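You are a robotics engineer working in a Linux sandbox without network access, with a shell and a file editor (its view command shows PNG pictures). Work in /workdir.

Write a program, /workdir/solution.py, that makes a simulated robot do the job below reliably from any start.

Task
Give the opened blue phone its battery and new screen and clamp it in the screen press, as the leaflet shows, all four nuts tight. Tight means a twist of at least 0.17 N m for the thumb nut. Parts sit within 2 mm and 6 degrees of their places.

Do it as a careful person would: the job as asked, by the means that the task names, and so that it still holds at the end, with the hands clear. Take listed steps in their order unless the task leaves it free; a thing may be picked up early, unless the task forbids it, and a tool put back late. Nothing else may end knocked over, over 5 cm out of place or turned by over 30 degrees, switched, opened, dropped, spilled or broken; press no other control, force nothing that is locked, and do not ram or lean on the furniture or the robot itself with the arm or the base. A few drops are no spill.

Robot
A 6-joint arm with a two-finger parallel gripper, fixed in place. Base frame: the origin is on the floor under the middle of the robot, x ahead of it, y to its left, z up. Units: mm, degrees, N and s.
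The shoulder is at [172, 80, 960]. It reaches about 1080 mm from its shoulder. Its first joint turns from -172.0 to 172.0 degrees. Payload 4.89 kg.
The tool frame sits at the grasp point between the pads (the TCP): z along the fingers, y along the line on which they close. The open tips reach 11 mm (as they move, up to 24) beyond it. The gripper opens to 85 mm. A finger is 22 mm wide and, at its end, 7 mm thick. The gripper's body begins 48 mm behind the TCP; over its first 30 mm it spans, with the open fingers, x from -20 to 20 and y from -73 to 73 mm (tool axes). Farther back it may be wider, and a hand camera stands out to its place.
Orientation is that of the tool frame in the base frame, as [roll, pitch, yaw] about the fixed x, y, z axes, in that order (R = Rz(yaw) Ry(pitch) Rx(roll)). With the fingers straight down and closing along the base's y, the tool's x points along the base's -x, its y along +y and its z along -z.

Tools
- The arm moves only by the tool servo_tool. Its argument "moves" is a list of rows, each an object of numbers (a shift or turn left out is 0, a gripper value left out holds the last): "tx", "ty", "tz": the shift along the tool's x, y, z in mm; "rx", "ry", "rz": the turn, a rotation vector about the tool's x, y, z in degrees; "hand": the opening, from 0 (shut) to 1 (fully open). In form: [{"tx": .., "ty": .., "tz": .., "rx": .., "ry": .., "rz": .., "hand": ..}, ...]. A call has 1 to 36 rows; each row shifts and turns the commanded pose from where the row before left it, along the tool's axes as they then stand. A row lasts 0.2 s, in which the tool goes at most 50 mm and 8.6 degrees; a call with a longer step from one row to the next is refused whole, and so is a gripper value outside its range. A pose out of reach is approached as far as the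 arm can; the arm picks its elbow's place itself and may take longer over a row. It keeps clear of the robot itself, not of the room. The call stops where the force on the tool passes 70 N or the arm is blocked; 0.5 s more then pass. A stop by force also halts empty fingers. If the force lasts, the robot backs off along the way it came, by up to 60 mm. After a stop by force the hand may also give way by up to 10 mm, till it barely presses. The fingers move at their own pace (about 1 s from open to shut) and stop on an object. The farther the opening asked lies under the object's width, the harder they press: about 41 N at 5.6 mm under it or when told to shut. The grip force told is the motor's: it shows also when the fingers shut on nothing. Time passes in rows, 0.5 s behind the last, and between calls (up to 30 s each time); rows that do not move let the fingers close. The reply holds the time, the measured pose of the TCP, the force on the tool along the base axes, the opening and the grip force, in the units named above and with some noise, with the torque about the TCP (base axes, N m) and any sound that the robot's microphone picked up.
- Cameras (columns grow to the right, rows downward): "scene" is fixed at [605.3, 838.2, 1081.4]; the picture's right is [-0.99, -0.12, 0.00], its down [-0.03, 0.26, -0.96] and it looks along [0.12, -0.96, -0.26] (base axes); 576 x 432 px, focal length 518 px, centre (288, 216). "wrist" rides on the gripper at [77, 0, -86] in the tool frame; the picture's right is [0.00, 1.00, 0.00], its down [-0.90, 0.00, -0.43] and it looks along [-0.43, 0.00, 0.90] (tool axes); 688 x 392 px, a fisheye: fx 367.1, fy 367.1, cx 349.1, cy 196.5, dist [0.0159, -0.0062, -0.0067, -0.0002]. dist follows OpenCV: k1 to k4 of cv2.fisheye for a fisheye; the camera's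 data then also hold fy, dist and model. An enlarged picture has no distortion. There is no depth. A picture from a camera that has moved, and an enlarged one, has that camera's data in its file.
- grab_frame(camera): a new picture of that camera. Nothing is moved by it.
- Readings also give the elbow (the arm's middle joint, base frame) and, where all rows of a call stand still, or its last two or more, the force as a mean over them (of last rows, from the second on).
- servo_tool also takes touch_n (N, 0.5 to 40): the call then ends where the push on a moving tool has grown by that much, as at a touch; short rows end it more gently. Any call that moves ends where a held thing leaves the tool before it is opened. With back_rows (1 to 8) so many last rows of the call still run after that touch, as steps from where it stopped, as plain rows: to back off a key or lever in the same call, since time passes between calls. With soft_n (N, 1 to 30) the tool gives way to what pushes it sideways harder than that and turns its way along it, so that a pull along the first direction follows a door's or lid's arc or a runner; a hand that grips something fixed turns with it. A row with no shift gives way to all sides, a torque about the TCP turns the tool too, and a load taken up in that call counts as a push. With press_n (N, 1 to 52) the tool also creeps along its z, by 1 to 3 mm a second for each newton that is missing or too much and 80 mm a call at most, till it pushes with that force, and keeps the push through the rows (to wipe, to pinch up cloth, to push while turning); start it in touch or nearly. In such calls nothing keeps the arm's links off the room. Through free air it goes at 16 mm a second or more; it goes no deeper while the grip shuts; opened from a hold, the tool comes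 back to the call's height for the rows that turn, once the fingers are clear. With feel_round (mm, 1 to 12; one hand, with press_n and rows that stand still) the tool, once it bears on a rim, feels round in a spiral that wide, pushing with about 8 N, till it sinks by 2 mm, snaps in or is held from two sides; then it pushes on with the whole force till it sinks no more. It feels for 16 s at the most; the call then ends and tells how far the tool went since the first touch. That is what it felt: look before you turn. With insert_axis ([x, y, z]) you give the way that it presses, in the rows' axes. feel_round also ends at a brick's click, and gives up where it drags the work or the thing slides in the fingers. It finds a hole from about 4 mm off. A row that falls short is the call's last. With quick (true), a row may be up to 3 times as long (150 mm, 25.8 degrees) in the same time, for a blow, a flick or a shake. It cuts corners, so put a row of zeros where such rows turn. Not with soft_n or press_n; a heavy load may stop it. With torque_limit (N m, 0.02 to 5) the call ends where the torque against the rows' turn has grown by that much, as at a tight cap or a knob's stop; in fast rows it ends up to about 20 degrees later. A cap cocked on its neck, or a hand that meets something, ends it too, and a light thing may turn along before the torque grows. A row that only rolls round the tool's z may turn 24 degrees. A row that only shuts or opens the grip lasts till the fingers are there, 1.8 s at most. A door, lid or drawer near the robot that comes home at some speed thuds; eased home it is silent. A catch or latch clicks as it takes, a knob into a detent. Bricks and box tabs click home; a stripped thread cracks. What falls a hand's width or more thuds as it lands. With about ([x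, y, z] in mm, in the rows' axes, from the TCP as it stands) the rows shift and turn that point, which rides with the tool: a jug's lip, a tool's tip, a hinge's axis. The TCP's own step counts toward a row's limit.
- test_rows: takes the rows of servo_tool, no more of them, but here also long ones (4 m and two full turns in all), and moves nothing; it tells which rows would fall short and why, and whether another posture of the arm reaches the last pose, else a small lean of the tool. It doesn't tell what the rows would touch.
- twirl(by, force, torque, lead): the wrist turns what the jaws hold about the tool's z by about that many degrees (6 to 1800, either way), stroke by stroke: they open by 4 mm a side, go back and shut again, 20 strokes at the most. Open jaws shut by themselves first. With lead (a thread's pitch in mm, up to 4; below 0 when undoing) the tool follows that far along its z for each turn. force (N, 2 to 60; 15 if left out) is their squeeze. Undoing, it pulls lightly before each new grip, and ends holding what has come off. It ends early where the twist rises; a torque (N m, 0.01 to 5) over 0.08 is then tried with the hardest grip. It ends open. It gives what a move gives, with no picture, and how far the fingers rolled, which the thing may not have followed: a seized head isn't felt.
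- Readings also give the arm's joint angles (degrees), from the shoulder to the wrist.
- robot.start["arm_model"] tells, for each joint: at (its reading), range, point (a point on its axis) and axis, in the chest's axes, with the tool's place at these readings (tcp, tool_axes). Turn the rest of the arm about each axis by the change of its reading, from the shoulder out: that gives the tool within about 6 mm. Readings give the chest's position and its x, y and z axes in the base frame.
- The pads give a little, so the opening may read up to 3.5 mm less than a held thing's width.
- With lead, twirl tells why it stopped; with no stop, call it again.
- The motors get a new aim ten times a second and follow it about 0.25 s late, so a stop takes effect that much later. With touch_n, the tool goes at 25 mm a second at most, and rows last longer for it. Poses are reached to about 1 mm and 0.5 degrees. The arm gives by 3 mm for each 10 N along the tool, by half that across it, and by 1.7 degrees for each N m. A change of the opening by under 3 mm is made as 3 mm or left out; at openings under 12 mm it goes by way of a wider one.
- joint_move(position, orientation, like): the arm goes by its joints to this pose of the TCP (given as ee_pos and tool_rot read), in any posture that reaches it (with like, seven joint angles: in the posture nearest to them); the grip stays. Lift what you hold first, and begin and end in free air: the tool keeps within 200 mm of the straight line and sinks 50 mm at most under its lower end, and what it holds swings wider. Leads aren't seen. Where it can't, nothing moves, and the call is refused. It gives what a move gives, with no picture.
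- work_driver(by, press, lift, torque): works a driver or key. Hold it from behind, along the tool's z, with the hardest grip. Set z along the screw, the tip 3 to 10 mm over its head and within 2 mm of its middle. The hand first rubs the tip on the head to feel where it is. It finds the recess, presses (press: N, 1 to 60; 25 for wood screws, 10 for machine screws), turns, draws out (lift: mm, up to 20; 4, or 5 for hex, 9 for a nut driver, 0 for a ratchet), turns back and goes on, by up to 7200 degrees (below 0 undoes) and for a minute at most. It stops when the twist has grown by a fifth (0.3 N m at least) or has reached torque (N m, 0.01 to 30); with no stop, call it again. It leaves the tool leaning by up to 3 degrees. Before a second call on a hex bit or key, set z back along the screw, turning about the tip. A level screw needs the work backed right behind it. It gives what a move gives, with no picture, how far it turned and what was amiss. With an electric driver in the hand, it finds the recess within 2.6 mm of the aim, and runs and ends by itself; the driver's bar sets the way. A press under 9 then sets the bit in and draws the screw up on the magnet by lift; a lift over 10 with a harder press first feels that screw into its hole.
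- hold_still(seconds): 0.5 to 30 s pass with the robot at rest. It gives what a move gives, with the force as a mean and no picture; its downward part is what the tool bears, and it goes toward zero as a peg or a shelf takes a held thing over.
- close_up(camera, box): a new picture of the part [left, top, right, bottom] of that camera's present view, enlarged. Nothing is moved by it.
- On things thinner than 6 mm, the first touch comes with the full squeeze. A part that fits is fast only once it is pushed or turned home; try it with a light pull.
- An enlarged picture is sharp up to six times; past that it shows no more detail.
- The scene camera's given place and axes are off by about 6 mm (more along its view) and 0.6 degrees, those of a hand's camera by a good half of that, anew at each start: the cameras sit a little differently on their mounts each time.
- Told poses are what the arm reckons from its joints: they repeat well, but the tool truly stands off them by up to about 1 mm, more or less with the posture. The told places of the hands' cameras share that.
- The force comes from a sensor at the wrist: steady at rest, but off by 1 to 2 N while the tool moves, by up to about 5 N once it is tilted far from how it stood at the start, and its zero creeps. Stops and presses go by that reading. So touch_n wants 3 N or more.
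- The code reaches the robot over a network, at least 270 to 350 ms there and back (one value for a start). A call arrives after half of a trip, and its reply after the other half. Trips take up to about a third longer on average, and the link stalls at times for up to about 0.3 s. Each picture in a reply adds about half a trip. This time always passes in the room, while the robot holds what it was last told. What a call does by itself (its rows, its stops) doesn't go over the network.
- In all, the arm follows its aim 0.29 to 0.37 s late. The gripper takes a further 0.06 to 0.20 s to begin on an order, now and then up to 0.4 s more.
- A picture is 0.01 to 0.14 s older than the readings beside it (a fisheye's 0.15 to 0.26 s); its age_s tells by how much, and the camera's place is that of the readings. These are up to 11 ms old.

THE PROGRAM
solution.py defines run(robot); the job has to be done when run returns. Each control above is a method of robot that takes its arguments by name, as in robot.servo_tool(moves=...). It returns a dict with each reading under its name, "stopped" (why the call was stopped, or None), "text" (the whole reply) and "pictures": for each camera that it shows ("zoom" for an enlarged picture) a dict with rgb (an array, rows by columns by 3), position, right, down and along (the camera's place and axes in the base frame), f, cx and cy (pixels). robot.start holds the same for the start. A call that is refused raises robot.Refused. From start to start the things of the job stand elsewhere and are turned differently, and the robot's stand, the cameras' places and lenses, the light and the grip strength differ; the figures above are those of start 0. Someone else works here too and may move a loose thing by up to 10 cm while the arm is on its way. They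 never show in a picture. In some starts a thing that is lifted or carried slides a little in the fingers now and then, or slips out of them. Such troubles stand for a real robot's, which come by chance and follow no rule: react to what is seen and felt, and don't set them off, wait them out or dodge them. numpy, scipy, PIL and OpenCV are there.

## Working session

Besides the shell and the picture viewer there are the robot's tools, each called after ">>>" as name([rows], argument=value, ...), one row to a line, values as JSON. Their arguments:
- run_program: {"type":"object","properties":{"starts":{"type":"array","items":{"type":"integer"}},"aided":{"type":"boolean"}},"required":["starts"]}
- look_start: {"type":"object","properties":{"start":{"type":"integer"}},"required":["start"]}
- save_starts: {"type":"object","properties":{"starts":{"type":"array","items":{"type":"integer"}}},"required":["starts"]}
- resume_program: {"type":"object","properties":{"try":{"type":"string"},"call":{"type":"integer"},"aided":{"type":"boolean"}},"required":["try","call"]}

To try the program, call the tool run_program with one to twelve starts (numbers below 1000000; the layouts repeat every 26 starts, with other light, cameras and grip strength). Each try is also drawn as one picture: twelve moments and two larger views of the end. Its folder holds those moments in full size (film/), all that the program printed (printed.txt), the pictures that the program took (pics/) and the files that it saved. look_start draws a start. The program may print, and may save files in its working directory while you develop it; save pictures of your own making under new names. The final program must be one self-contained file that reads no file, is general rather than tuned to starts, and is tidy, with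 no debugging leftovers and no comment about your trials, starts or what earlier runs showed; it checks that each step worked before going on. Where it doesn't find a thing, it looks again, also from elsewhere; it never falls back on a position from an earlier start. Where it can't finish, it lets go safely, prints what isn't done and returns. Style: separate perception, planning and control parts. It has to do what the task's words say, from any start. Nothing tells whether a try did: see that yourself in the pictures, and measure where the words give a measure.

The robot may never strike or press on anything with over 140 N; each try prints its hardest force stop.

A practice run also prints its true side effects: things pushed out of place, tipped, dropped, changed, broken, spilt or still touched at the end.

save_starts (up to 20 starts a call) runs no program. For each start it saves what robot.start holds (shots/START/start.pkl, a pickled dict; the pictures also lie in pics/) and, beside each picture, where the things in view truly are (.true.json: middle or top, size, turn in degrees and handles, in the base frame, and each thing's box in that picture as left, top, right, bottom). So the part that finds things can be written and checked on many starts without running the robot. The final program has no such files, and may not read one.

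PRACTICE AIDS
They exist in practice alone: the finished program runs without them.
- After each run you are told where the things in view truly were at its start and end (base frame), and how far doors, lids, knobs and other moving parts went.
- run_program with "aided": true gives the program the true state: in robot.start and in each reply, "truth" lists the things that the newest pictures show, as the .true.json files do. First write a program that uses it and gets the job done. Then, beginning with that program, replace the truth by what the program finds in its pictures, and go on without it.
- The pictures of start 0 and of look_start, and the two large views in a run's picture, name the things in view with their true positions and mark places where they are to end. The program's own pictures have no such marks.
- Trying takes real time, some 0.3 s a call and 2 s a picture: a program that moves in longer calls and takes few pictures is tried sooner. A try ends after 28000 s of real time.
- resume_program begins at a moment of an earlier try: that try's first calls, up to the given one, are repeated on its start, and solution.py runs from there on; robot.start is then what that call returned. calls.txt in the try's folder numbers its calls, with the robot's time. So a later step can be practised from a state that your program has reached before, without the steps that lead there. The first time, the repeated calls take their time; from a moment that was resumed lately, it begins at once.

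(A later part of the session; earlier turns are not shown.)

View /tmp/a.png

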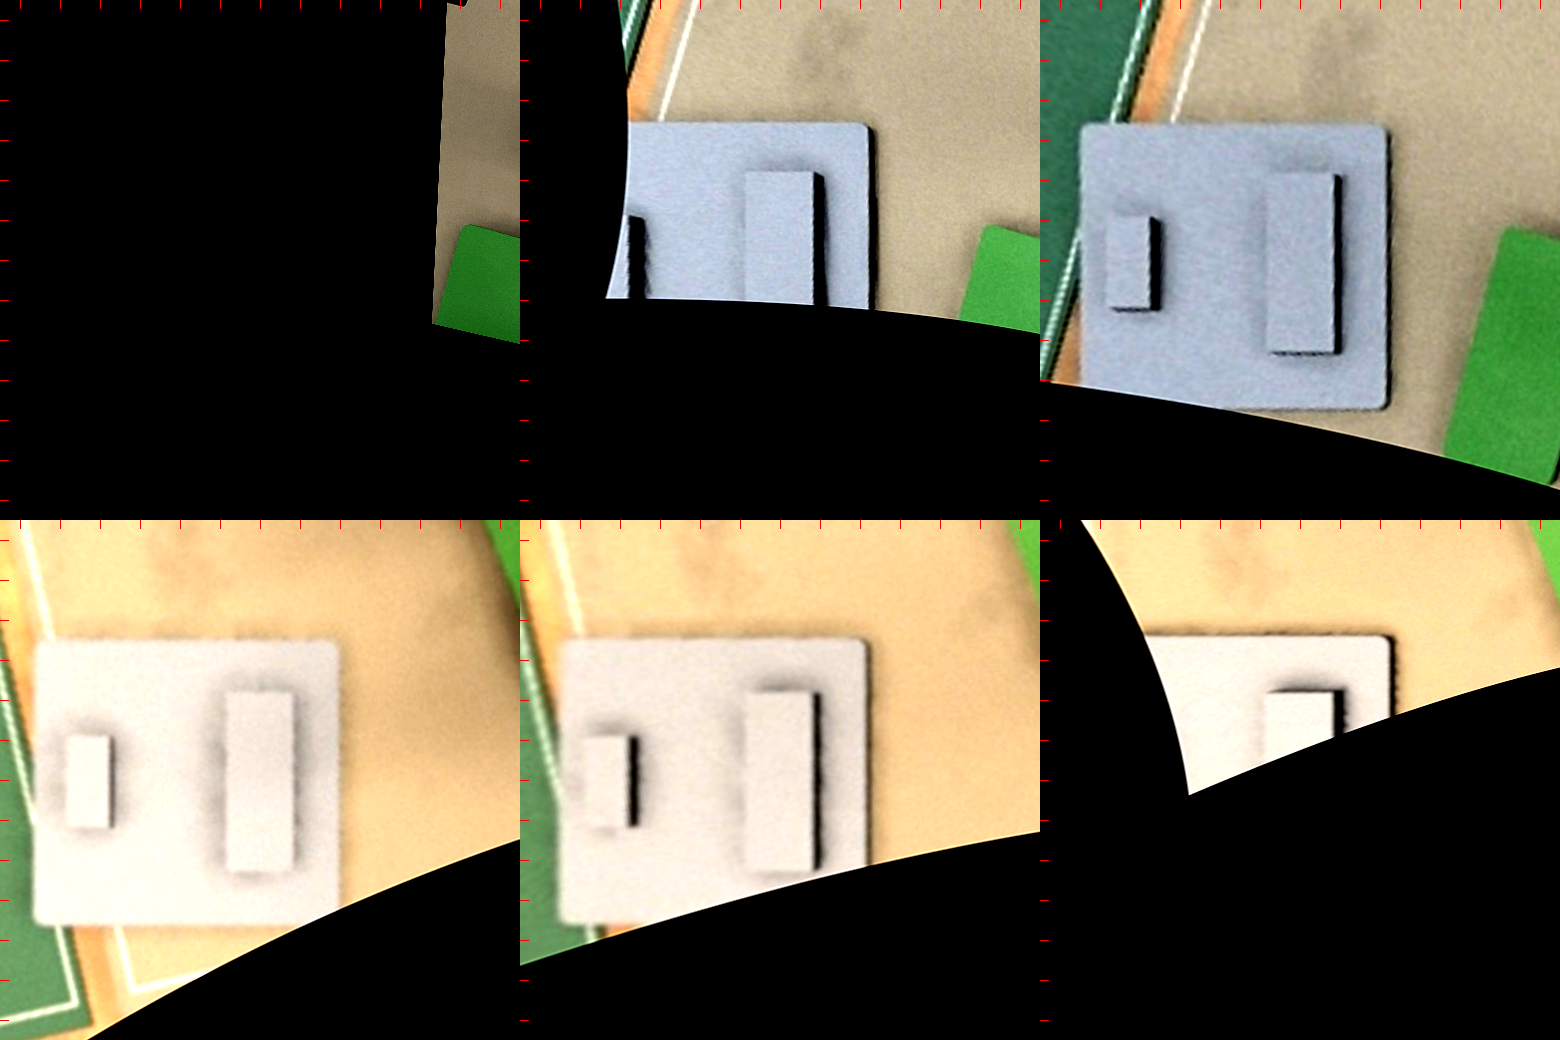

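```bash
cd /workdir && wc -l src/*.py && cat src/1_geometry.py src/2_catalogue.py
```

```text
  150 src/1_geometry.py
  193 src/2_catalogue.py
  202 src/3_perception.py
  101 src/4_search.py
  291 src/5_planning.py
  138 src/6_control.py
  527 src/7_job.py
 1602 total
"""Give the opened phone its battery and screen and clamp it in the screen press.

Sections: geometry, catalogue (the shapes of the parts and of the hand), perception,
planning, control, and the job itself.  Units are mm, degrees and N.
"""
import itertools
import math
from collections import Counter
from contextlib import suppress
from dataclasses import dataclass, replace
from functools import cached_property

import cv2
import numpy as np
from scipy.ndimage import maximum_filter
from scipy.spatial.transform import Rotation

# ======================================================================================
# Geometry
# ======================================================================================

UP = np.array([0.0, 0.0, 1.0])
FINGERS_DOWN = np.diag([-1.0, 1.0, -1.0])


def turn(rotvec):
    return Rotation.from_rotvec(np.radians(rotvec)).as_matrix()


def turn_of(matrix):
    return np.degrees(Rotation.from_matrix(matrix).as_rotvec())


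def wrap(angle, period=360.0):
    return (angle + period / 2) % period - period / 2


def heading(angle):
    return np.array([math.cos(math.radians(angle)), math.sin(math.radians(angle)), 0.0])


def length(vector):
    return float(np.linalg.norm(vector))


class Pose:
    """A rigid motion: `a @ b` chains two, and calling one maps points."""

    def __init__(self, p=(0, 0, 0), R=None):
        self.p = np.array(p, float)
        self.R = np.eye(3) if R is None else np.array(R, float)

    @staticmethod
    def flat(x, y, z, yaw=0.0):
        return Pose((x, y, z), turn([0, 0, yaw]))

    def __matmul__(self, other):
        return Pose(self.p + self.R @ other.p, self.R @ other.R)

    def __call__(self, points):
        return np.asarray(points, float) @ self.R.T + self.p

    def inv(self):
        return Pose(-self.R.T @ self.p, self.R.T)

    def moved(self, shift):
        return Pose(self.p + shift, self.R)

    def raised(self, rise):
        return self.moved(UP * rise)

    def nudged(self, step):
        """The pose after a shift step[:3] and a turn step[3:] in its own axes."""
        return self @ Pose(step[:3], turn(step[3:6]))

    @property
    def yaw(self):
        return math.degrees(math.atan2(self.R[1, 0], self.R[0, 0]))

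    @property
    def tilt(self):
        return math.degrees(math.acos(min(1.0, abs(self.R[2, 2]))))


def hand_pose(p, spin, lean=(0, 0, 0)):
    """Fingers down, spun about the vertical, then leaned about the tool's own axes."""
    return Pose(p, turn([0, 0, spin]) @ FINGERS_DOWN @ turn(lean))


def spin_and_lean(pose):
    """The inverse of hand_pose."""
    down = pose.R.T @ -UP
    axis = np.cross(down, UP)
    lean = axis * math.degrees(math.atan2(length(axis), down[2])) / max(length(axis), 1e-12)
    return Pose(R=pose.R @ turn(-lean) @ FINGERS_DOWN).yaw, lean


class Boxes:
    """A set of oriented boxes that stands for solid things."""

    def __init__(self, centres, axes, halves):
        self.centres, self.axes, self.halves = centres, axes, halves

    @staticmethod
    def of(*spans):
        """Each span is (x from, x to, y from, y to, z from, z to)."""
        s = np.array(spans, float).reshape(-1, 3, 2)
        return Boxes(s.mean(2), np.tile(np.eye(3), (len(s), 1, 1)), np.ptp(s, axis=2) / 2)

    def __add__(self, other):
        return Boxes(np.r_[self.centres, other.centres], np.r_[self.axes, other.axes],
                     np.r_[self.halves, other.halves])

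    def at(self, pose):
        return Boxes(pose(self.centres), pose.R @ self.axes, self.halves)

    def grown(self, margin):
        return Boxes(self.centres, self.axes, self.halves + margin)

    def corners(self):
        signs = np.array(list(itertools.product((-1, 1), repeat=3)))
        offsets = np.einsum("nij,nkj->nki", self.axes, self.halves[:, None] * signs)
        return (self.centres[:, None] + offsets).reshape(-1, 3)

    def gap(self, other, enough=20.0):
        """The least clearance between the two sets (separating axes); negative if they overlap."""
        apart = other.centres[None] - self.centres[:, None]
        radii = [np.linalg.norm(boxes.halves, axis=1) for boxes in (self, other)]
        i, j = np.nonzero(np.linalg.norm(apart, axis=2) < radii[0][:, None] + radii[1] + enough)
        if not len(i):
            return enough
        a, b = self.axes[i].transpose(0, 2, 1), other.axes[j].transpose(0, 2, 1)
        axes = np.concatenate([a, b, np.cross(a[:, :, None], b[:, None]).reshape(-1, 9, 3)], 1)
        size = np.linalg.norm(axes, axis=2)
        gaps = (np.abs(axes @ apart[i, j][..., None]) - np.abs(axes @ self.axes[i]) @ self.halves[i][..., None]
                - np.abs(axes @ other.axes[j]) @ other.halves[j][..., None])[..., 0]
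        return min(enough, float(np.where(size > 1e-3, gaps / (size + 1e-12), -np.inf).max(1).min()))

    def hide(self, points, eye):
        """Which of the points have a box between them and the eye."""
        rays = eye - points
        start = np.einsum("pnj,nji->pni", points[:, None] - self.centres, self.axes)
        slope = np.einsum("pj,nji->pni", rays, self.axes) + 1e-12
        near, far = (-self.halves - start) / slope, (self.halves - start) / slope
        enter = np.maximum(np.minimum(near, far).max(2), 1.0 / np.linalg.norm(rays, axis=1)[:, None])
        return (enter < np.minimum(np.maximum(near, far).min(2), 1.0)).any(1)


NOTHING = Boxes.of()


# ======================================================================================
# Catalogue.  A part's frame lies in its top face; y runs along it, away from the port end.
# ======================================================================================

# An edge is a row of samples: x, y, z, direction (3), half length, role.
CREST, MARK = 0, 1


def line(a, b, z, role=MARK):
    a, b = np.array([*a, z], float), np.array([*b, z], float)
    return segment(a, b, role)


def segment(a, b, role=MARK):
    a, b = np.array(a, float), np.array(b, float)
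    n = max(2, int(length(b - a) / 2))
    points = a + (b - a) * (np.arange(n)[:, None] + 0.5) / n
    return np.c_[points, np.tile([*(b - a) / length(b - a), length(b - a) / n / 2, role], (n, 1))]


def rect(x0, x1, y0, y1, z, corner=1.0):
    """The four sides, anticlockwise, without their rounded corners."""
    k = corner
    return np.vstack([line((x0 + k, y0), (x1 - k, y0), z), line((x1, y0 + k), (x1, y1 - k), z),
                      line((x1 - k, y1), (x0 + k, y1), z), line((x0, y1 - k), (x0, y0 + k), z)])


def ring(radius, z, centre=(0, 0), n=16):
    t = np.arange(n) * 2 * np.pi / n
    return np.c_[centre[0] + radius * np.cos(t), centre[1] + radius * np.sin(t), np.full(n, z),
                 -np.sin(t), np.cos(t), np.tile([0, radius / 12, MARK], (n, 1))]


def rounded(half_x, half_y, z, radius):
    """The outline of a slab, anticlockwise."""
    sides = rect(-half_x, half_x, -half_y, half_y, z, radius + 0.5)
    arcs = ring(radius, z, n=16)[np.arange(16) % 4 > 0]
    arcs[:, :2] += np.sign(arcs[:, :2]) * [half_x - radius, half_y - radius]
    return np.vstack([sides, arcs]) if radius > 2 else sides


def walled(outline, depth):
    """The crest and the foot of the wall under an anticlockwise outline."""
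    crest, foot = outline.copy(), outline.copy()
    crest[:, 7] = CREST
    foot[:, 2] = -depth
    return np.vstack([crest, foot])


def area(x0, x1, y0, y1, nx=3, ny=4):
    return np.array([(x, y, 0.0) for x in np.linspace(x0, x1, nx) for y in np.linspace(y0, y1, ny)])


# A colour is a range each of log(red / green), log(blue / green) and log brightness against the mat's.
RED = (0.5, 2), (-0.4, 0.1), (-2, 1)
GREEN = (-0.7, -0.22), (-0.6, -0.2), (-2, 1)
BLUE = (-0.7, -0.2), (0.2, 0.6), (-2, 1)
YELLOW = (0.02, 0.4), (-1.4, -0.45), (-2, 1)
ORANGE = (0.15, 0.6), (-1, -0.2), (-2, 1)
DARK = (-0.08, 0.08), (-0.08, 0.08), (-2, -0.45)
GREY = (-0.08, 0.08), (-0.07, 0.1), (-2, 2)
LIGHT = (-0.08, 0.08), (-0.05, 0.1), (-0.3, 2)
MAT_TINT = 0.04, -0.15


@dataclass(eq=False)
class Kind:
    name: str
    solid: Boxes
    edges: np.ndarray
    patches: list            # pairs of a colour and points that have it
    height: float
    width: float = 0.0       # between the fingers
    bite: float = 0.0        # how far the fingertips go below the top face
    period: float = 360.0    # it looks the same after this turn; 0 for a round thing
    clarity: float = 0.9     # the share of its edges that a good picture shows
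    perch: float = 0.0       # how high above the mat it is laid out
    soft: bool = False       # it gives in the fingers

    @property
    def thin(self):
        return self.height < 5

    def squeezed(self, opening):
        """Its shape between fingers at this opening."""
        scale = np.r_[min(1.0, (opening - 0.4) / self.width), np.ones(7)]
        return replace(self, edges=self.edges * scale) if self.soft else self


def slab(name, half_x, half_y, height, bevel, corner, patches, marks=(), **rest):
    outline = walled(rounded(half_x, half_y, -bevel, corner), height - bevel)
    return Kind(name, Boxes.of((-half_x, half_x, -half_y, half_y, -height, 0)),
                np.vstack([outline, *marks]), patches, height, 2 * half_x, **rest)


STUDS = [(45, 32), (-45, -32), (-45, 32), (45, -32)]
PINS = [(x, y) for x in (-18, 18) for y in (-69.6, 69.6)]
STUD_TOP, PIN_TOP = 53.0, 12.0

BASE = slab("press base", 62, 92, 14, 0.5, 6,
            [(DARK, area(-55, 55, -80, 80, 2, 6)), (YELLOW, area(-30, 30, -85, -85, 6, 1))],
            [rect(-35.1, 35.1, -90, -80, 0), *(ring(2.1, STUD_TOP, c) for c in STUDS),
             *(ring(2.0, PIN_TOP, c) for c in PINS)])
BASE.solid += Boxes.of(*((x - 2.6, x + 2.6, y - 2.6, y + 2.6, 0, top - 0.5)
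                         for posts, top in ((STUDS, STUD_TOP), (PINS, PIN_TOP)) for x, y in posts))

STOP = Kind("end stop",
            Boxes.of((-8, 5.5, -35, 35, -30, 0), (-8, 8, -35, 35, -30, -2.6),
                     (8, 17.1, -35, -30, -30, 0), (8, 17.1, 30, 35, -30, 0)),
            np.vstack([walled(np.vstack([line((-8, 34), (-8, -34), 0), line((-7, -35), (16, -35), 0),
                                         line((16, 35), (-7, 35), 0), line((8, -28), (8, 28), -2.6),
                                         line((17.1, -34.5), (17.1, -31.5), 0),
                                         line((17.1, 31.5), (17.1, 34.5), 0)]), 30),
                       ring(3.6, 0, (0, 18)), ring(3.6, 0, (0, -18))]),
            [(RED, area(-3, 3, -30, 30, 2, 4))], height=30, width=16, bite=16)
THICK_PAD = slab("thick pad", 29, 61, 8, 0.5, 5, [(DARK, area(-22, 22, -54, 54))], bite=6, period=180, soft=True)
TOP_PAD = slab("top pad", 29, 61, 8, 0.5, 5, [(GREEN, area(-22, 22, -54, 54))], bite=6, period=180, soft=True)
PLATE = slab("press plate", 29, 61, 8, 0.7, 6, [(LIGHT, area(-22, 22, -54, 54))], bite=6, period=180)
PHONE = slab("opened phone", 29, 61, 8, 0.3, 4, [(BLUE, area(-10, 10, -34, 14)), (GREEN, area(7, 18, 33, 38, 2, 2))],
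             [rect(-24, 24, 27, 55, -1.45), rect(-20.3, 0, 29.7, 45.3, -1.45),
              rect(-22, 22, -56.7, -47.6, -1.45), ring(4.3, -1.45, (15, 48))], bite=6, clarity=0.82)
PHONE.solid = Boxes.of((-29, 29, -61, 61, -8, -1.5))
BATTERY = slab("flat battery", 18, 33, 4, 0.2, 1.5,
               [(LIGHT, area(-12, 12, -27, 16)), (ORANGE, area(-11, 11, 27.5, 27.5, 4, 1))],
               [rect(-17, 17, 23, 32, 0)], bite=2.8, perch=12, clarity=0.85)
SCREEN = slab("new screen", 27, 59, 2.5, 0.2, 3,
              [(LIGHT, area(-18, 18, -52, 52, 2, 2)), (GREY, area(-16, 16, -34, 36))],
              [rect(-23.6, 23.6, -42.8, 45, 0), rect(-6.1, 6.1, 50.6, 52.4, 0, 0.5)[[0, 1, 2, 3, 4]]],
              bite=2.0, perch=12)
BAR = slab("clamp bar", 8, 56, 10, 0.5, 1.5, [(YELLOW, area(-2, 2, -34, 34, 2, 5))],
           [ring(3.8, 0, (0, 45)), ring(3.8, 0, (0, -45))], bite=8, period=180)
NUT = Kind("thumb nut",
           sum((Boxes.of((-11.1, 11.1, -4.6, 4.6, -14, 0)).at(Pose.flat(0, 0, 0, a)) for a in (0, 45, 90, 135)), NOTHING),
           np.vstack([walled(ring(12, -0.3, n=36), 10.3), ring(4, 0)]), [(YELLOW, ring(8, 0, n=8)[:, :3])],
           height=14, width=24, bite=10, period=0, clarity=0.87)


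@dataclass
class Step:
    """One entry of the leaflet: a part and its seat in the frame of the base, or of the phone."""
    kind: Kind
    seat: Pose
    lead_in: float          # how far above the seat it first meets what guides it
    ledge: float = None     # for a seat in the phone: the height of the face on which the fingertips would land


LEAFLET = [
    Step(STOP, Pose.flat(0, -69.6, 30, 90), PIN_TOP),
    Step(STOP, Pose.flat(0, 69.6, 30, -90), PIN_TOP),
    Step(THICK_PAD, Pose.flat(0, 0, 8), 30),
    Step(PHONE, Pose.flat(0, 0, 16), 22),
    Step(BATTERY, Pose.flat(0, -10, -2), 4.5, ledge=-1.5),
    Step(SCREEN, Pose.flat(0, 0, 1), 15.5, ledge=0.0),
    Step(TOP_PAD, Pose.flat(0, 0, 25), 13),
    Step(PLATE, Pose.flat(0, 0, 33), 5),
    Step(BAR, Pose.flat(0, 32, 43, 90), 20),
    Step(BAR, Pose.flat(0, -32, 43, 90), 20),
    *(Step(NUT, Pose.flat(x, y, 57), 10) for x, y in STUDS),
]
THREAD_PITCH = 1.0
THREAD_START = 6.2      # how far above its seat a nut meets the thread
FREE_RUN = 5.85         # how far it runs down before the nuts begin to clamp
TIGHT = 0.17            # N m
TWIST_MARGIN = 0.06     # N m; covers the sensor's error, and what a nut loses as the others are drawn down

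FULL_OPENING = 85.0
CAMERA_BODY = Boxes.of((60, 101, -15, 15, -122, -84))


def tip_reach(opening):
    """How far the fingertips stand beyond the TCP."""
    return float(np.interp(opening, (0, 16.3, 24.3, 36.5, 46.4, 58.5, 70.3, 85),
                           (23.7, 24.2, 23.7, 23.0, 21.4, 19.1, 16.2, 11.0)))


def hand_solid(opening):
    """The gripper without its camera, in the tool frame."""
    tip, y = tip_reach(opening), opening / 2
    finger = [(-11, 11, y, y + 7.5, tip - 38, tip), (-8, 8, y + 7.5, y + 12, tip - 38, tip - 6.5),
              (-8, 8, y + 12, y + 14.5, tip - 38, tip - 10),
              (-19, 19, y - 1, y + 34, tip - 55, tip - 37), (-19, 19, y / 2, 73, -92, tip - 55)]
    mirrored = [(x0, x1, -y1, -y0, z0, z1) for x0, x1, y0, y1, z0, z1 in finger]
    return Boxes.of(*finger, *mirrored, (-16, 16, -22, 22, -106, -50), (-56, 40, -42, 42, -200, -88))


def finger_edges(opening):
    """The edges of the pads' inner faces, in the tool frame."""
    tip = tip_reach(opening)
    return np.vstack([segment((x0, y, tip - z0), (x1, y, tip - z1))
                      for y in (-opening / 2, opening / 2)
                      for x0, z0, x1, z1 in ((-7, 0, 7, 0), (11, 5, 11, 24), (-11, 5, -11, 24))])
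```

```bash
cd /workdir && cat src/3_perception.py src/4_search.py
```

```text
# ======================================================================================
# Perception
# ======================================================================================

DIRECTIONS = 12
LYING = np.array([3, 3, 1.5, 0, 0, 3.0])   # how free a part is that lies flat: shifts, then turns


def tint_of(log):
    return log @ np.float32([[1, 0, 1 / 3], [-1, -1, 1 / 3], [0, 1, 1 / 3]])


class View:
    """A picture of the wrist camera, with the hand's pose and opening when it was taken."""

    def __init__(self, picture, tool, opening, mount):
        self.rgb = np.ascontiguousarray(picture["rgb"])
        self.log = cv2.GaussianBlur(np.log(self.rgb.astype(np.float32) + 20), (0, 0), 0.8)
        self.f, self.dist = picture["f"], picture.get("dist")
        self.centre = np.array([picture["cx"], picture["cy"]])
        self.tool, self.opening, self.mount = tool, opening, mount

    @property
    def camera(self):
        return self.tool @ self.mount

    def pixels(self, points):
        """Where points in the camera's own frame appear."""
        radius = np.hypot(points[..., 0], points[..., 1]) + 1e-9
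        if self.dist is None:
            scale = 1 / np.maximum(points[..., 2], 1e-3)
        else:
            angle = np.arctan2(radius, points[..., 2])
            scale = angle * np.polyval([*self.dist[::-1], 1], angle * angle) / radius
        return self.centre + self.f * points[..., :2] * scale[..., None] - 0.5

    def project(self, points):
        return self.pixels(self.camera.inv()(points))

    def contains(self, uv):
        return ((uv > 2) & (uv < np.array(self.rgb.shape[1::-1]) - 3)).all(-1)

    def sample(self, uv, blur=0.0):
        uv = uv.astype(np.float32)
        log = cv2.GaussianBlur(self.log, (0, 0), blur) if blur > 1 else self.log
        return cv2.remap(log, uv[..., 0], uv[..., 1], cv2.INTER_LINEAR, borderMode=cv2.BORDER_REPLICATE)

    @cached_property
    def cast(self):
        """What the light and the camera add to every tint, judged by the mat."""
        tints = tint_of(self.log[::4, ::4]).reshape(-1, 3)
        level = np.percentile(tints[:, 2], 85)
        on_mat = (np.abs(tints - [*MAT_TINT, level]) < [0.14, 0.13, 0.3]).all(1)
        return np.r_[np.median(tints[on_mat, :2], 0) - MAT_TINT if on_mat.mean() > 0.05 else (0, 0), level]

    def likeness(self, log, colour):
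        """How well samples of this picture have the colour (0 to 1)."""
        tints = tint_of(log) - self.cast.astype(np.float32)
        low, high = np.array(colour, np.float32).T
        return np.exp(-(((tints - np.clip(tints, low, high)) / np.float32([0.07, 0.07, 0.15])) ** 2).sum(-1))

    def shows(self, points, others):
        """Which points are in the picture and hidden neither by the hand nor by the others."""
        screens = (hand_solid(self.opening).at(self.tool) + others).grown([0.7, 0.7, 0])
        return self.contains(self.project(points)) & ~screens.hide(points, self.camera.p)


def visible_edges(view, kind, pose, others):
    edges = kind.edges
    eye = pose.inv()(view.camera.p)
    rays = eye - edges[:, :3]
    wall_shown = (np.cross(edges[:, 3:6], UP) * rays).sum(1) / rays[:, 2]
    sliver = (edges[:, 7] == CREST) & (wall_shown > 0) & (wall_shown < 0.12)
    behind = kind.solid.grown([-0.15, -0.15, -0.8]).hide(edges[:, :3], eye)
    return edges[~sliver & ~behind & view.shows(pose(edges[:, :3]), others)]


def in_picture(view, edges, pose):
    """The pixels, half-length vectors and normals of edges whose frame has this pose in the camera's."""
    uv = view.pixels(pose(edges[:, :3]))
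    along = view.pixels(pose(edges[:, :3] + edges[:, 3:6] * edges[:, 6:7])) - uv
    return uv, along, along[:, ::-1] * [-1, 1] / np.linalg.norm(along, axis=1)[:, None]


def edge_maps(log):
    """For each direction of the normal, how clearly an edge runs through each pixel (0 to 1)."""
    gx, gy = (cv2.Sobel(log, cv2.CV_32F, *order, scale=0.25) for order in ((1, 0), (0, 1)))
    xx, xy, yy = (gx * gx).sum(2), (gx * gy).sum(2), (gy * gy).sum(2)
    angles = np.arange(DIRECTIONS) * np.pi / DIRECTIONS
    across = np.sqrt(np.abs([math.cos(a) ** 2 * xx + math.sin(2 * a) * xy + math.sin(a) ** 2 * yy for a in angles]))
    strength = np.maximum(across - 1.2 * np.roll(across, DIRECTIONS // 2, 0), 0)
    return strength / (strength + 0.1)


def direction_of(normals):
    return np.rint(np.arctan2(normals[..., 1], normals[..., 0]) * DIRECTIONS / np.pi).astype(int) % DIRECTIONS


def sweep(view, edges, pose, spans, steps=8):
    """The pose on a grid within the spans (shifts, then turns) whose edges suit the picture best."""
    local = view.camera.inv() @ pose
    uv, _, normals = in_picture(view, edges, local)
    free = np.nonzero(spans)[0]
    flow = np.array([(view.pixels(local.nudged(np.eye(6)[k] * 0.1)(edges[:, :3])) - uv) * 10 for k in free])
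    grid = np.array(list(itertools.product(np.linspace(-1, 1, 2 * steps + 1), repeat=len(free))))
    stride = max(np.linalg.norm(f, axis=1).mean() * spans[k] for f, k in zip(flow, free)) / steps
    scale = min(1.0, 1.2 / stride)
    maps = edge_maps(cv2.resize(view.log, None, fx=scale, fy=scale, interpolation=cv2.INTER_AREA))
    moved = uv + np.tensordot(grid * spans[free], flow, 1)
    at = np.clip(((moved + 0.5) * scale).astype(int), 0, np.array(maps.shape[:0:-1]) - 1)
    scores = maps[direction_of(normals), at[..., 1], at[..., 0]].mean(1) - 0.01 * (grid ** 2).sum(1)
    step = np.zeros(6)
    step[free] = grid[scores.argmax()] * spans[free]
    return pose.nudged(step)


def match_edges(view, edges, pose, reach_mm):
    """For each sample the best picture edge within reach: its pixel, normal, clearness and px per mm."""
    uv, along, normals = in_picture(view, edges, pose)
    per_mm = view.f / np.linalg.norm(pose(edges[:, :3]), axis=1)
    reach = np.maximum(reach_mm * per_mm, 2.0)
    offsets = np.arange(-int(reach.max()) - 3, int(reach.max()) + 4)
    across = uv[:, None] + offsets[:, None] * normals[:, None]
    profile = np.mean([view.sample(across + k * along[:, None]) for k in (-1, -0.5, 0, 0.5, 1)], 0)
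    slope = np.linalg.norm(profile[:, 2:] - profile[:, :-2], axis=2)
    before, here, after, offsets = slope[:, :-2], slope[:, 1:-1], slope[:, 2:], offsets[2:-2]
    merit = (here >= before) * (here > after) * here / (here + 0.15) * np.exp(-1.4 * (offsets / reach[:, None]) ** 2)
    best = np.arange(len(uv)), merit.argmax(1)
    bend = np.minimum((before - 2 * here + after)[best], -1e-6)
    offset = offsets[best[1]] + np.clip(0.5 * (before - after)[best] / bend, -0.5, 0.5)
    clearness = (merit[best] > 0) * here[best] ** 2 / (here[best] ** 2 + 0.06 ** 2)
    return uv + offset[:, None] * normals, normals, clearness, per_mm


def register(sightings, place, sigma, reaches):
    """Fit numbers x, with prior spread sigma, so that the model edges fall on the pictures' edges.

    A sighting is a view with edges; place(x) gives each one's pose in its camera's frame.
    Returns x and the share of the edges that were found in place.
    """
    free, x = np.nonzero(sigma)[0], np.zeros(len(sigma))
    for reach in reaches:
        matches = [match_edges(view, edges, pose, reach) for (view, edges), pose in zip(sightings, place(x))]
        clearness, per_mm = (np.concatenate([m[k] for m in matches]) for k in (2, 3))

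        def misses(values):
            return np.concatenate([((view.pixels(pose(edges[:, :3])) - m[0]) * m[1]).sum(1)
                                   for (view, edges), pose, m in zip(sightings, place(values), matches)])

        first = miss = misses(x)
        jacobian = np.stack([(misses(x + np.eye(len(x))[k] * 0.01) - first) * 100 for k in free], 1)
        for _ in range(8):
            outlying = (miss / np.maximum(0.5 * reach * per_mm, 1.0)) ** 2
            weight = clearness / (1 + outlying) ** 2 / (1 + (0.6 * per_mm) ** 2)
            step = -np.linalg.solve(jacobian.T @ (jacobian * weight[:, None]) + np.diag(sigma[free] ** -2.0),
                                    jacobian.T @ (weight * first) + x[free] / sigma[free] ** 2)
            miss = first + jacobian @ step
        x[free] += step
    return x, float((clearness * np.exp(-0.5 * (miss / np.maximum(0.35 * per_mm, 0.8)) ** 2)).mean())


def fit(view, kind, pose, others, sigma=LYING, spans=None):
    """The pose near the given one at which a part suits the picture, and how well it does (0 to 1)."""
    sigma = np.array(sigma, float) * [1, 1, 1, 1, 1, kind.period > 0]
    edges = visible_edges(view, kind, pose, others)
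    if spans is not None and len(edges) >= 12:
        pose = sweep(view, edges, pose, np.array(spans, float) * (sigma > 0))
        edges = visible_edges(view, kind, pose, others)
    if len(edges) < 12:
        return pose, 0.0
    local = view.camera.inv() @ pose
    x, quality = register([(view, edges)], lambda x: [local.nudged(x)], sigma, (1.5, 1.0, 0.6, 0.6))
    return pose.nudged(x), quality


def rough_mount(views, base):
    """A first idea of the camera's mount and the base's pose: the shifts that reconcile views from several sides."""
    places = []
    for view in views:
        pose = base
        for span in (16, 4):
            pose, _ = fit(view, BASE, pose, NOTHING, (5, 5, 5, 0, 0, 2), (span, span, span, 0, 0, 0))
        places.append(pose.p - base.p)
    system = np.vstack([np.c_[np.eye(3), -view.tool.R] for view in views] + [np.c_[np.zeros((3, 3)), np.eye(3) / 6]])
    x = np.linalg.lstsq(system, np.r_[np.ravel(places), 0, 0, 0], rcond=None)[0]
    return base.moved(x[:3]), views[0].mount.moved(x[3:])


def calibrate(base_views, finger_view, base, mount, height_sigma):
    """Fit the camera's mount and the pose of the base together."""
    for view in base_views:
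        view.mount = mount
    seen = [(view, visible_edges(view, BASE, base, NOTHING)) for view in base_views]

    def place(x):
        to_camera = mount.nudged(x[6:]).inv()
        return [to_camera @ view.tool.inv() @ base.nudged(x) for view in base_views] + [to_camera]

    x, quality = register(seen + [(finger_view, finger_edges(finger_view.opening))], place,
                          np.array([5, 5, height_sigma, 0, 0, 3, 4, 4, 6, 0.5, 0.5, 0.5]), (2, 2, 1.5, 1, 0.6, 0.6))
    return base.nudged(x), mount.nudged(x[6:]), quality


class Overhead:
    """A view redrawn as from straight above, for things whose top faces lie at one height."""

    CELL, STRIDE, BORDER = 2.0, 2, 60     # mm to a pixel; pixels between trial places; pixels of margin

    def __init__(self, view, z, others):
        self.view, self.z = view, z
        distance = view.camera.p[2] - z
        half = 4 * int(1.4 * distance / self.CELL / 4) + self.BORDER
        steps = np.arange(-half, half) * self.CELL
        self.points = np.dstack([*np.meshgrid(steps + view.camera.p[0], steps + view.camera.p[1]),
                                 np.full((2 * half, 2 * half), z)])
        uv = view.project(self.points)
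        self.log = view.sample(uv, blur=0.4 * view.f * self.CELL / distance)
        coarse = view.contains(uv[2::4, 2::4])
        coarse[coarse] = view.shows(self.points[2::4, 2::4][coarse], others)
        self.unseen = maximum_filter(~coarse.repeat(4, 0).repeat(4, 1), 7)
        self.edges = self.in_bytes(np.array([cv2.dilate(m, np.ones((3, 3))) for m in edge_maps(self.log)]), 0.3)

    def in_bytes(self, maps, where_unseen):
        return (np.where(self.unseen, np.float32(where_unseen), maps) * 255).astype(np.uint8)

    def window(self, grid, dx=0, dy=0):
        size, margin = len(grid), self.BORDER
        return grid[margin + dy:size - margin + dy:self.STRIDE, margin + dx:size - margin + dx:self.STRIDE]

    def mean_under(self, maps, points):
        """For each trial place, the mean of the maps, each read at one of the points about that place."""
        total = np.zeros(self.window(self.unseen).shape, np.uint16)
        for grid, (dx, dy) in zip(maps, np.rint(points[:, :2] / self.CELL).astype(int)):
            total += self.window(grid, dx, dy)
        return total / np.float32(255 * len(points))

    def candidates(self, kind, count):
        """The level poses at which the kind's outline and colours suit the picture best."""
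        edges = kind.edges[np.abs(kind.edges[:, 2]) < 2.8]
        edges = edges[::1 + len(edges) // 80]
        colours = [self.in_bytes(self.view.likeness(self.log, colour), 0.5) for colour, _ in kind.patches]
        yaws, scores = np.arange(0, kind.period or 1, 5), []
        for yaw in yaws:
            R = turn([0, 0, yaw])
            normals = direction_of(np.cross(edges[:, 3:6] @ R.T, UP))
            tint = np.min([self.mean_under(itertools.repeat(grid), points @ R.T)
                           for grid, (_, points) in zip(colours, kind.patches)], 0)
            scores.append(self.mean_under((self.edges[k] for k in normals), edges[:, :3] @ R.T) * (0.2 + 0.8 * tint))
        best, yaw = np.max(scores, 0), yaws[np.argmax(scores, 0)]
        rows, columns = np.nonzero((best == maximum_filter(best, 7)) & (best > 0.3))
        peaks = sorted(zip(rows, columns), key=lambda at: -best[at])[:count]
        return [Pose.flat(*self.window(self.points)[at], yaw[at]) for at in peaks]


def resemblance(view, kind, pose, quality, others):
    """How sure it is that a fit shows this kind: by its edges, its colours, and how much of it is in sight."""
    in_sight = view.shows(pose(kind.edges[kind.edges[:, 7] == CREST, :3]), others).mean()
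    tints = []
    for colour, points in kind.patches:
        likeness = view.likeness(view.sample(view.project(pose(points))[None])[0], colour)
        tints.append(np.where(view.shows(pose(points), others), likeness, 0.5).mean())
    return quality / kind.clarity * (0.3 + 0.7 * min(tints)) * (0.3 + 0.7 * in_sight)


def sightings_of(view, kind, z, count, others, sigma=(3, 3, 0, 0, 0, 3)):
    """Pairs of a resemblance and a pose for things of this kind whose top faces lie at about this height."""
    for guess in Overhead(view, z, others).candidates(kind, count):
        pose, quality = fit(view, kind, guess, others, sigma, (4, 4, 0, 0, 0, 5))
        yield resemblance(view, kind, pose, quality, others), pose


def search_closely(view, kind, heights, others):
    """Sightings in a near view of a part that may lie at any of the heights, and may lean on something."""
    free = (3, 3, 4, 6, 6, 3)
    level = sorted((s for z in heights for s in sightings_of(view, kind, z, 2, others, (3, 3, 4, 0, 0, 3))),
                   key=lambda sighting: -sighting[0])
    for score, pose in level[:6]:
        options = [(score + 0.06, pose)]
        for lean in itertools.product((-12, 0, 12), repeat=2):
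            leaning, _ = fit(view, kind, pose.nudged((0, 0, 0, *lean, 0)), others, free, (4, 4, 6, 0, 0, 0))
            leaning, quality = fit(view, kind, leaning, others, free)
            options.append((resemblance(view, kind, leaning, quality, others), leaning))
        yield max(options, key=lambda option: option[0])


def share_a_place(kind, pose, other_kind, other_pose):
    """Whether two parts at these poses would be in each other's way."""
    pairs = (kind, pose), (other_kind, other_pose)
    columns = [k.solid.grown([0, 0, 50]).at(Pose.flat(*p.p, p.yaw)) for k, p in pairs]
    heights_overlap = min(p.p[2] for _, p in pairs) - max(p.p[2] - k.height - k.perch for k, p in pairs) > 2.4
    return heights_overlap and columns[0].gap(columns[1], 1.0) < -4


def sort_out(sightings, wanted, fitted):
    """The best of the sightings (resemblance, kind, pose) that can all be true, as many as are wanted."""
    chosen = []
    for score, kind, pose in sorted(sightings, key=lambda sighting: -sighting[0]):
        if (sum(k is kind for _, k, _ in chosen) < wanted[kind]
                and not any(share_a_place(kind, pose, k, p) for _, k, p in chosen)
                and not any(thing.kind is kind and length(thing.pose.p - pose.p) < 12 for thing in fitted)):
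            chosen.append((score, kind, pose))
    return chosen
```

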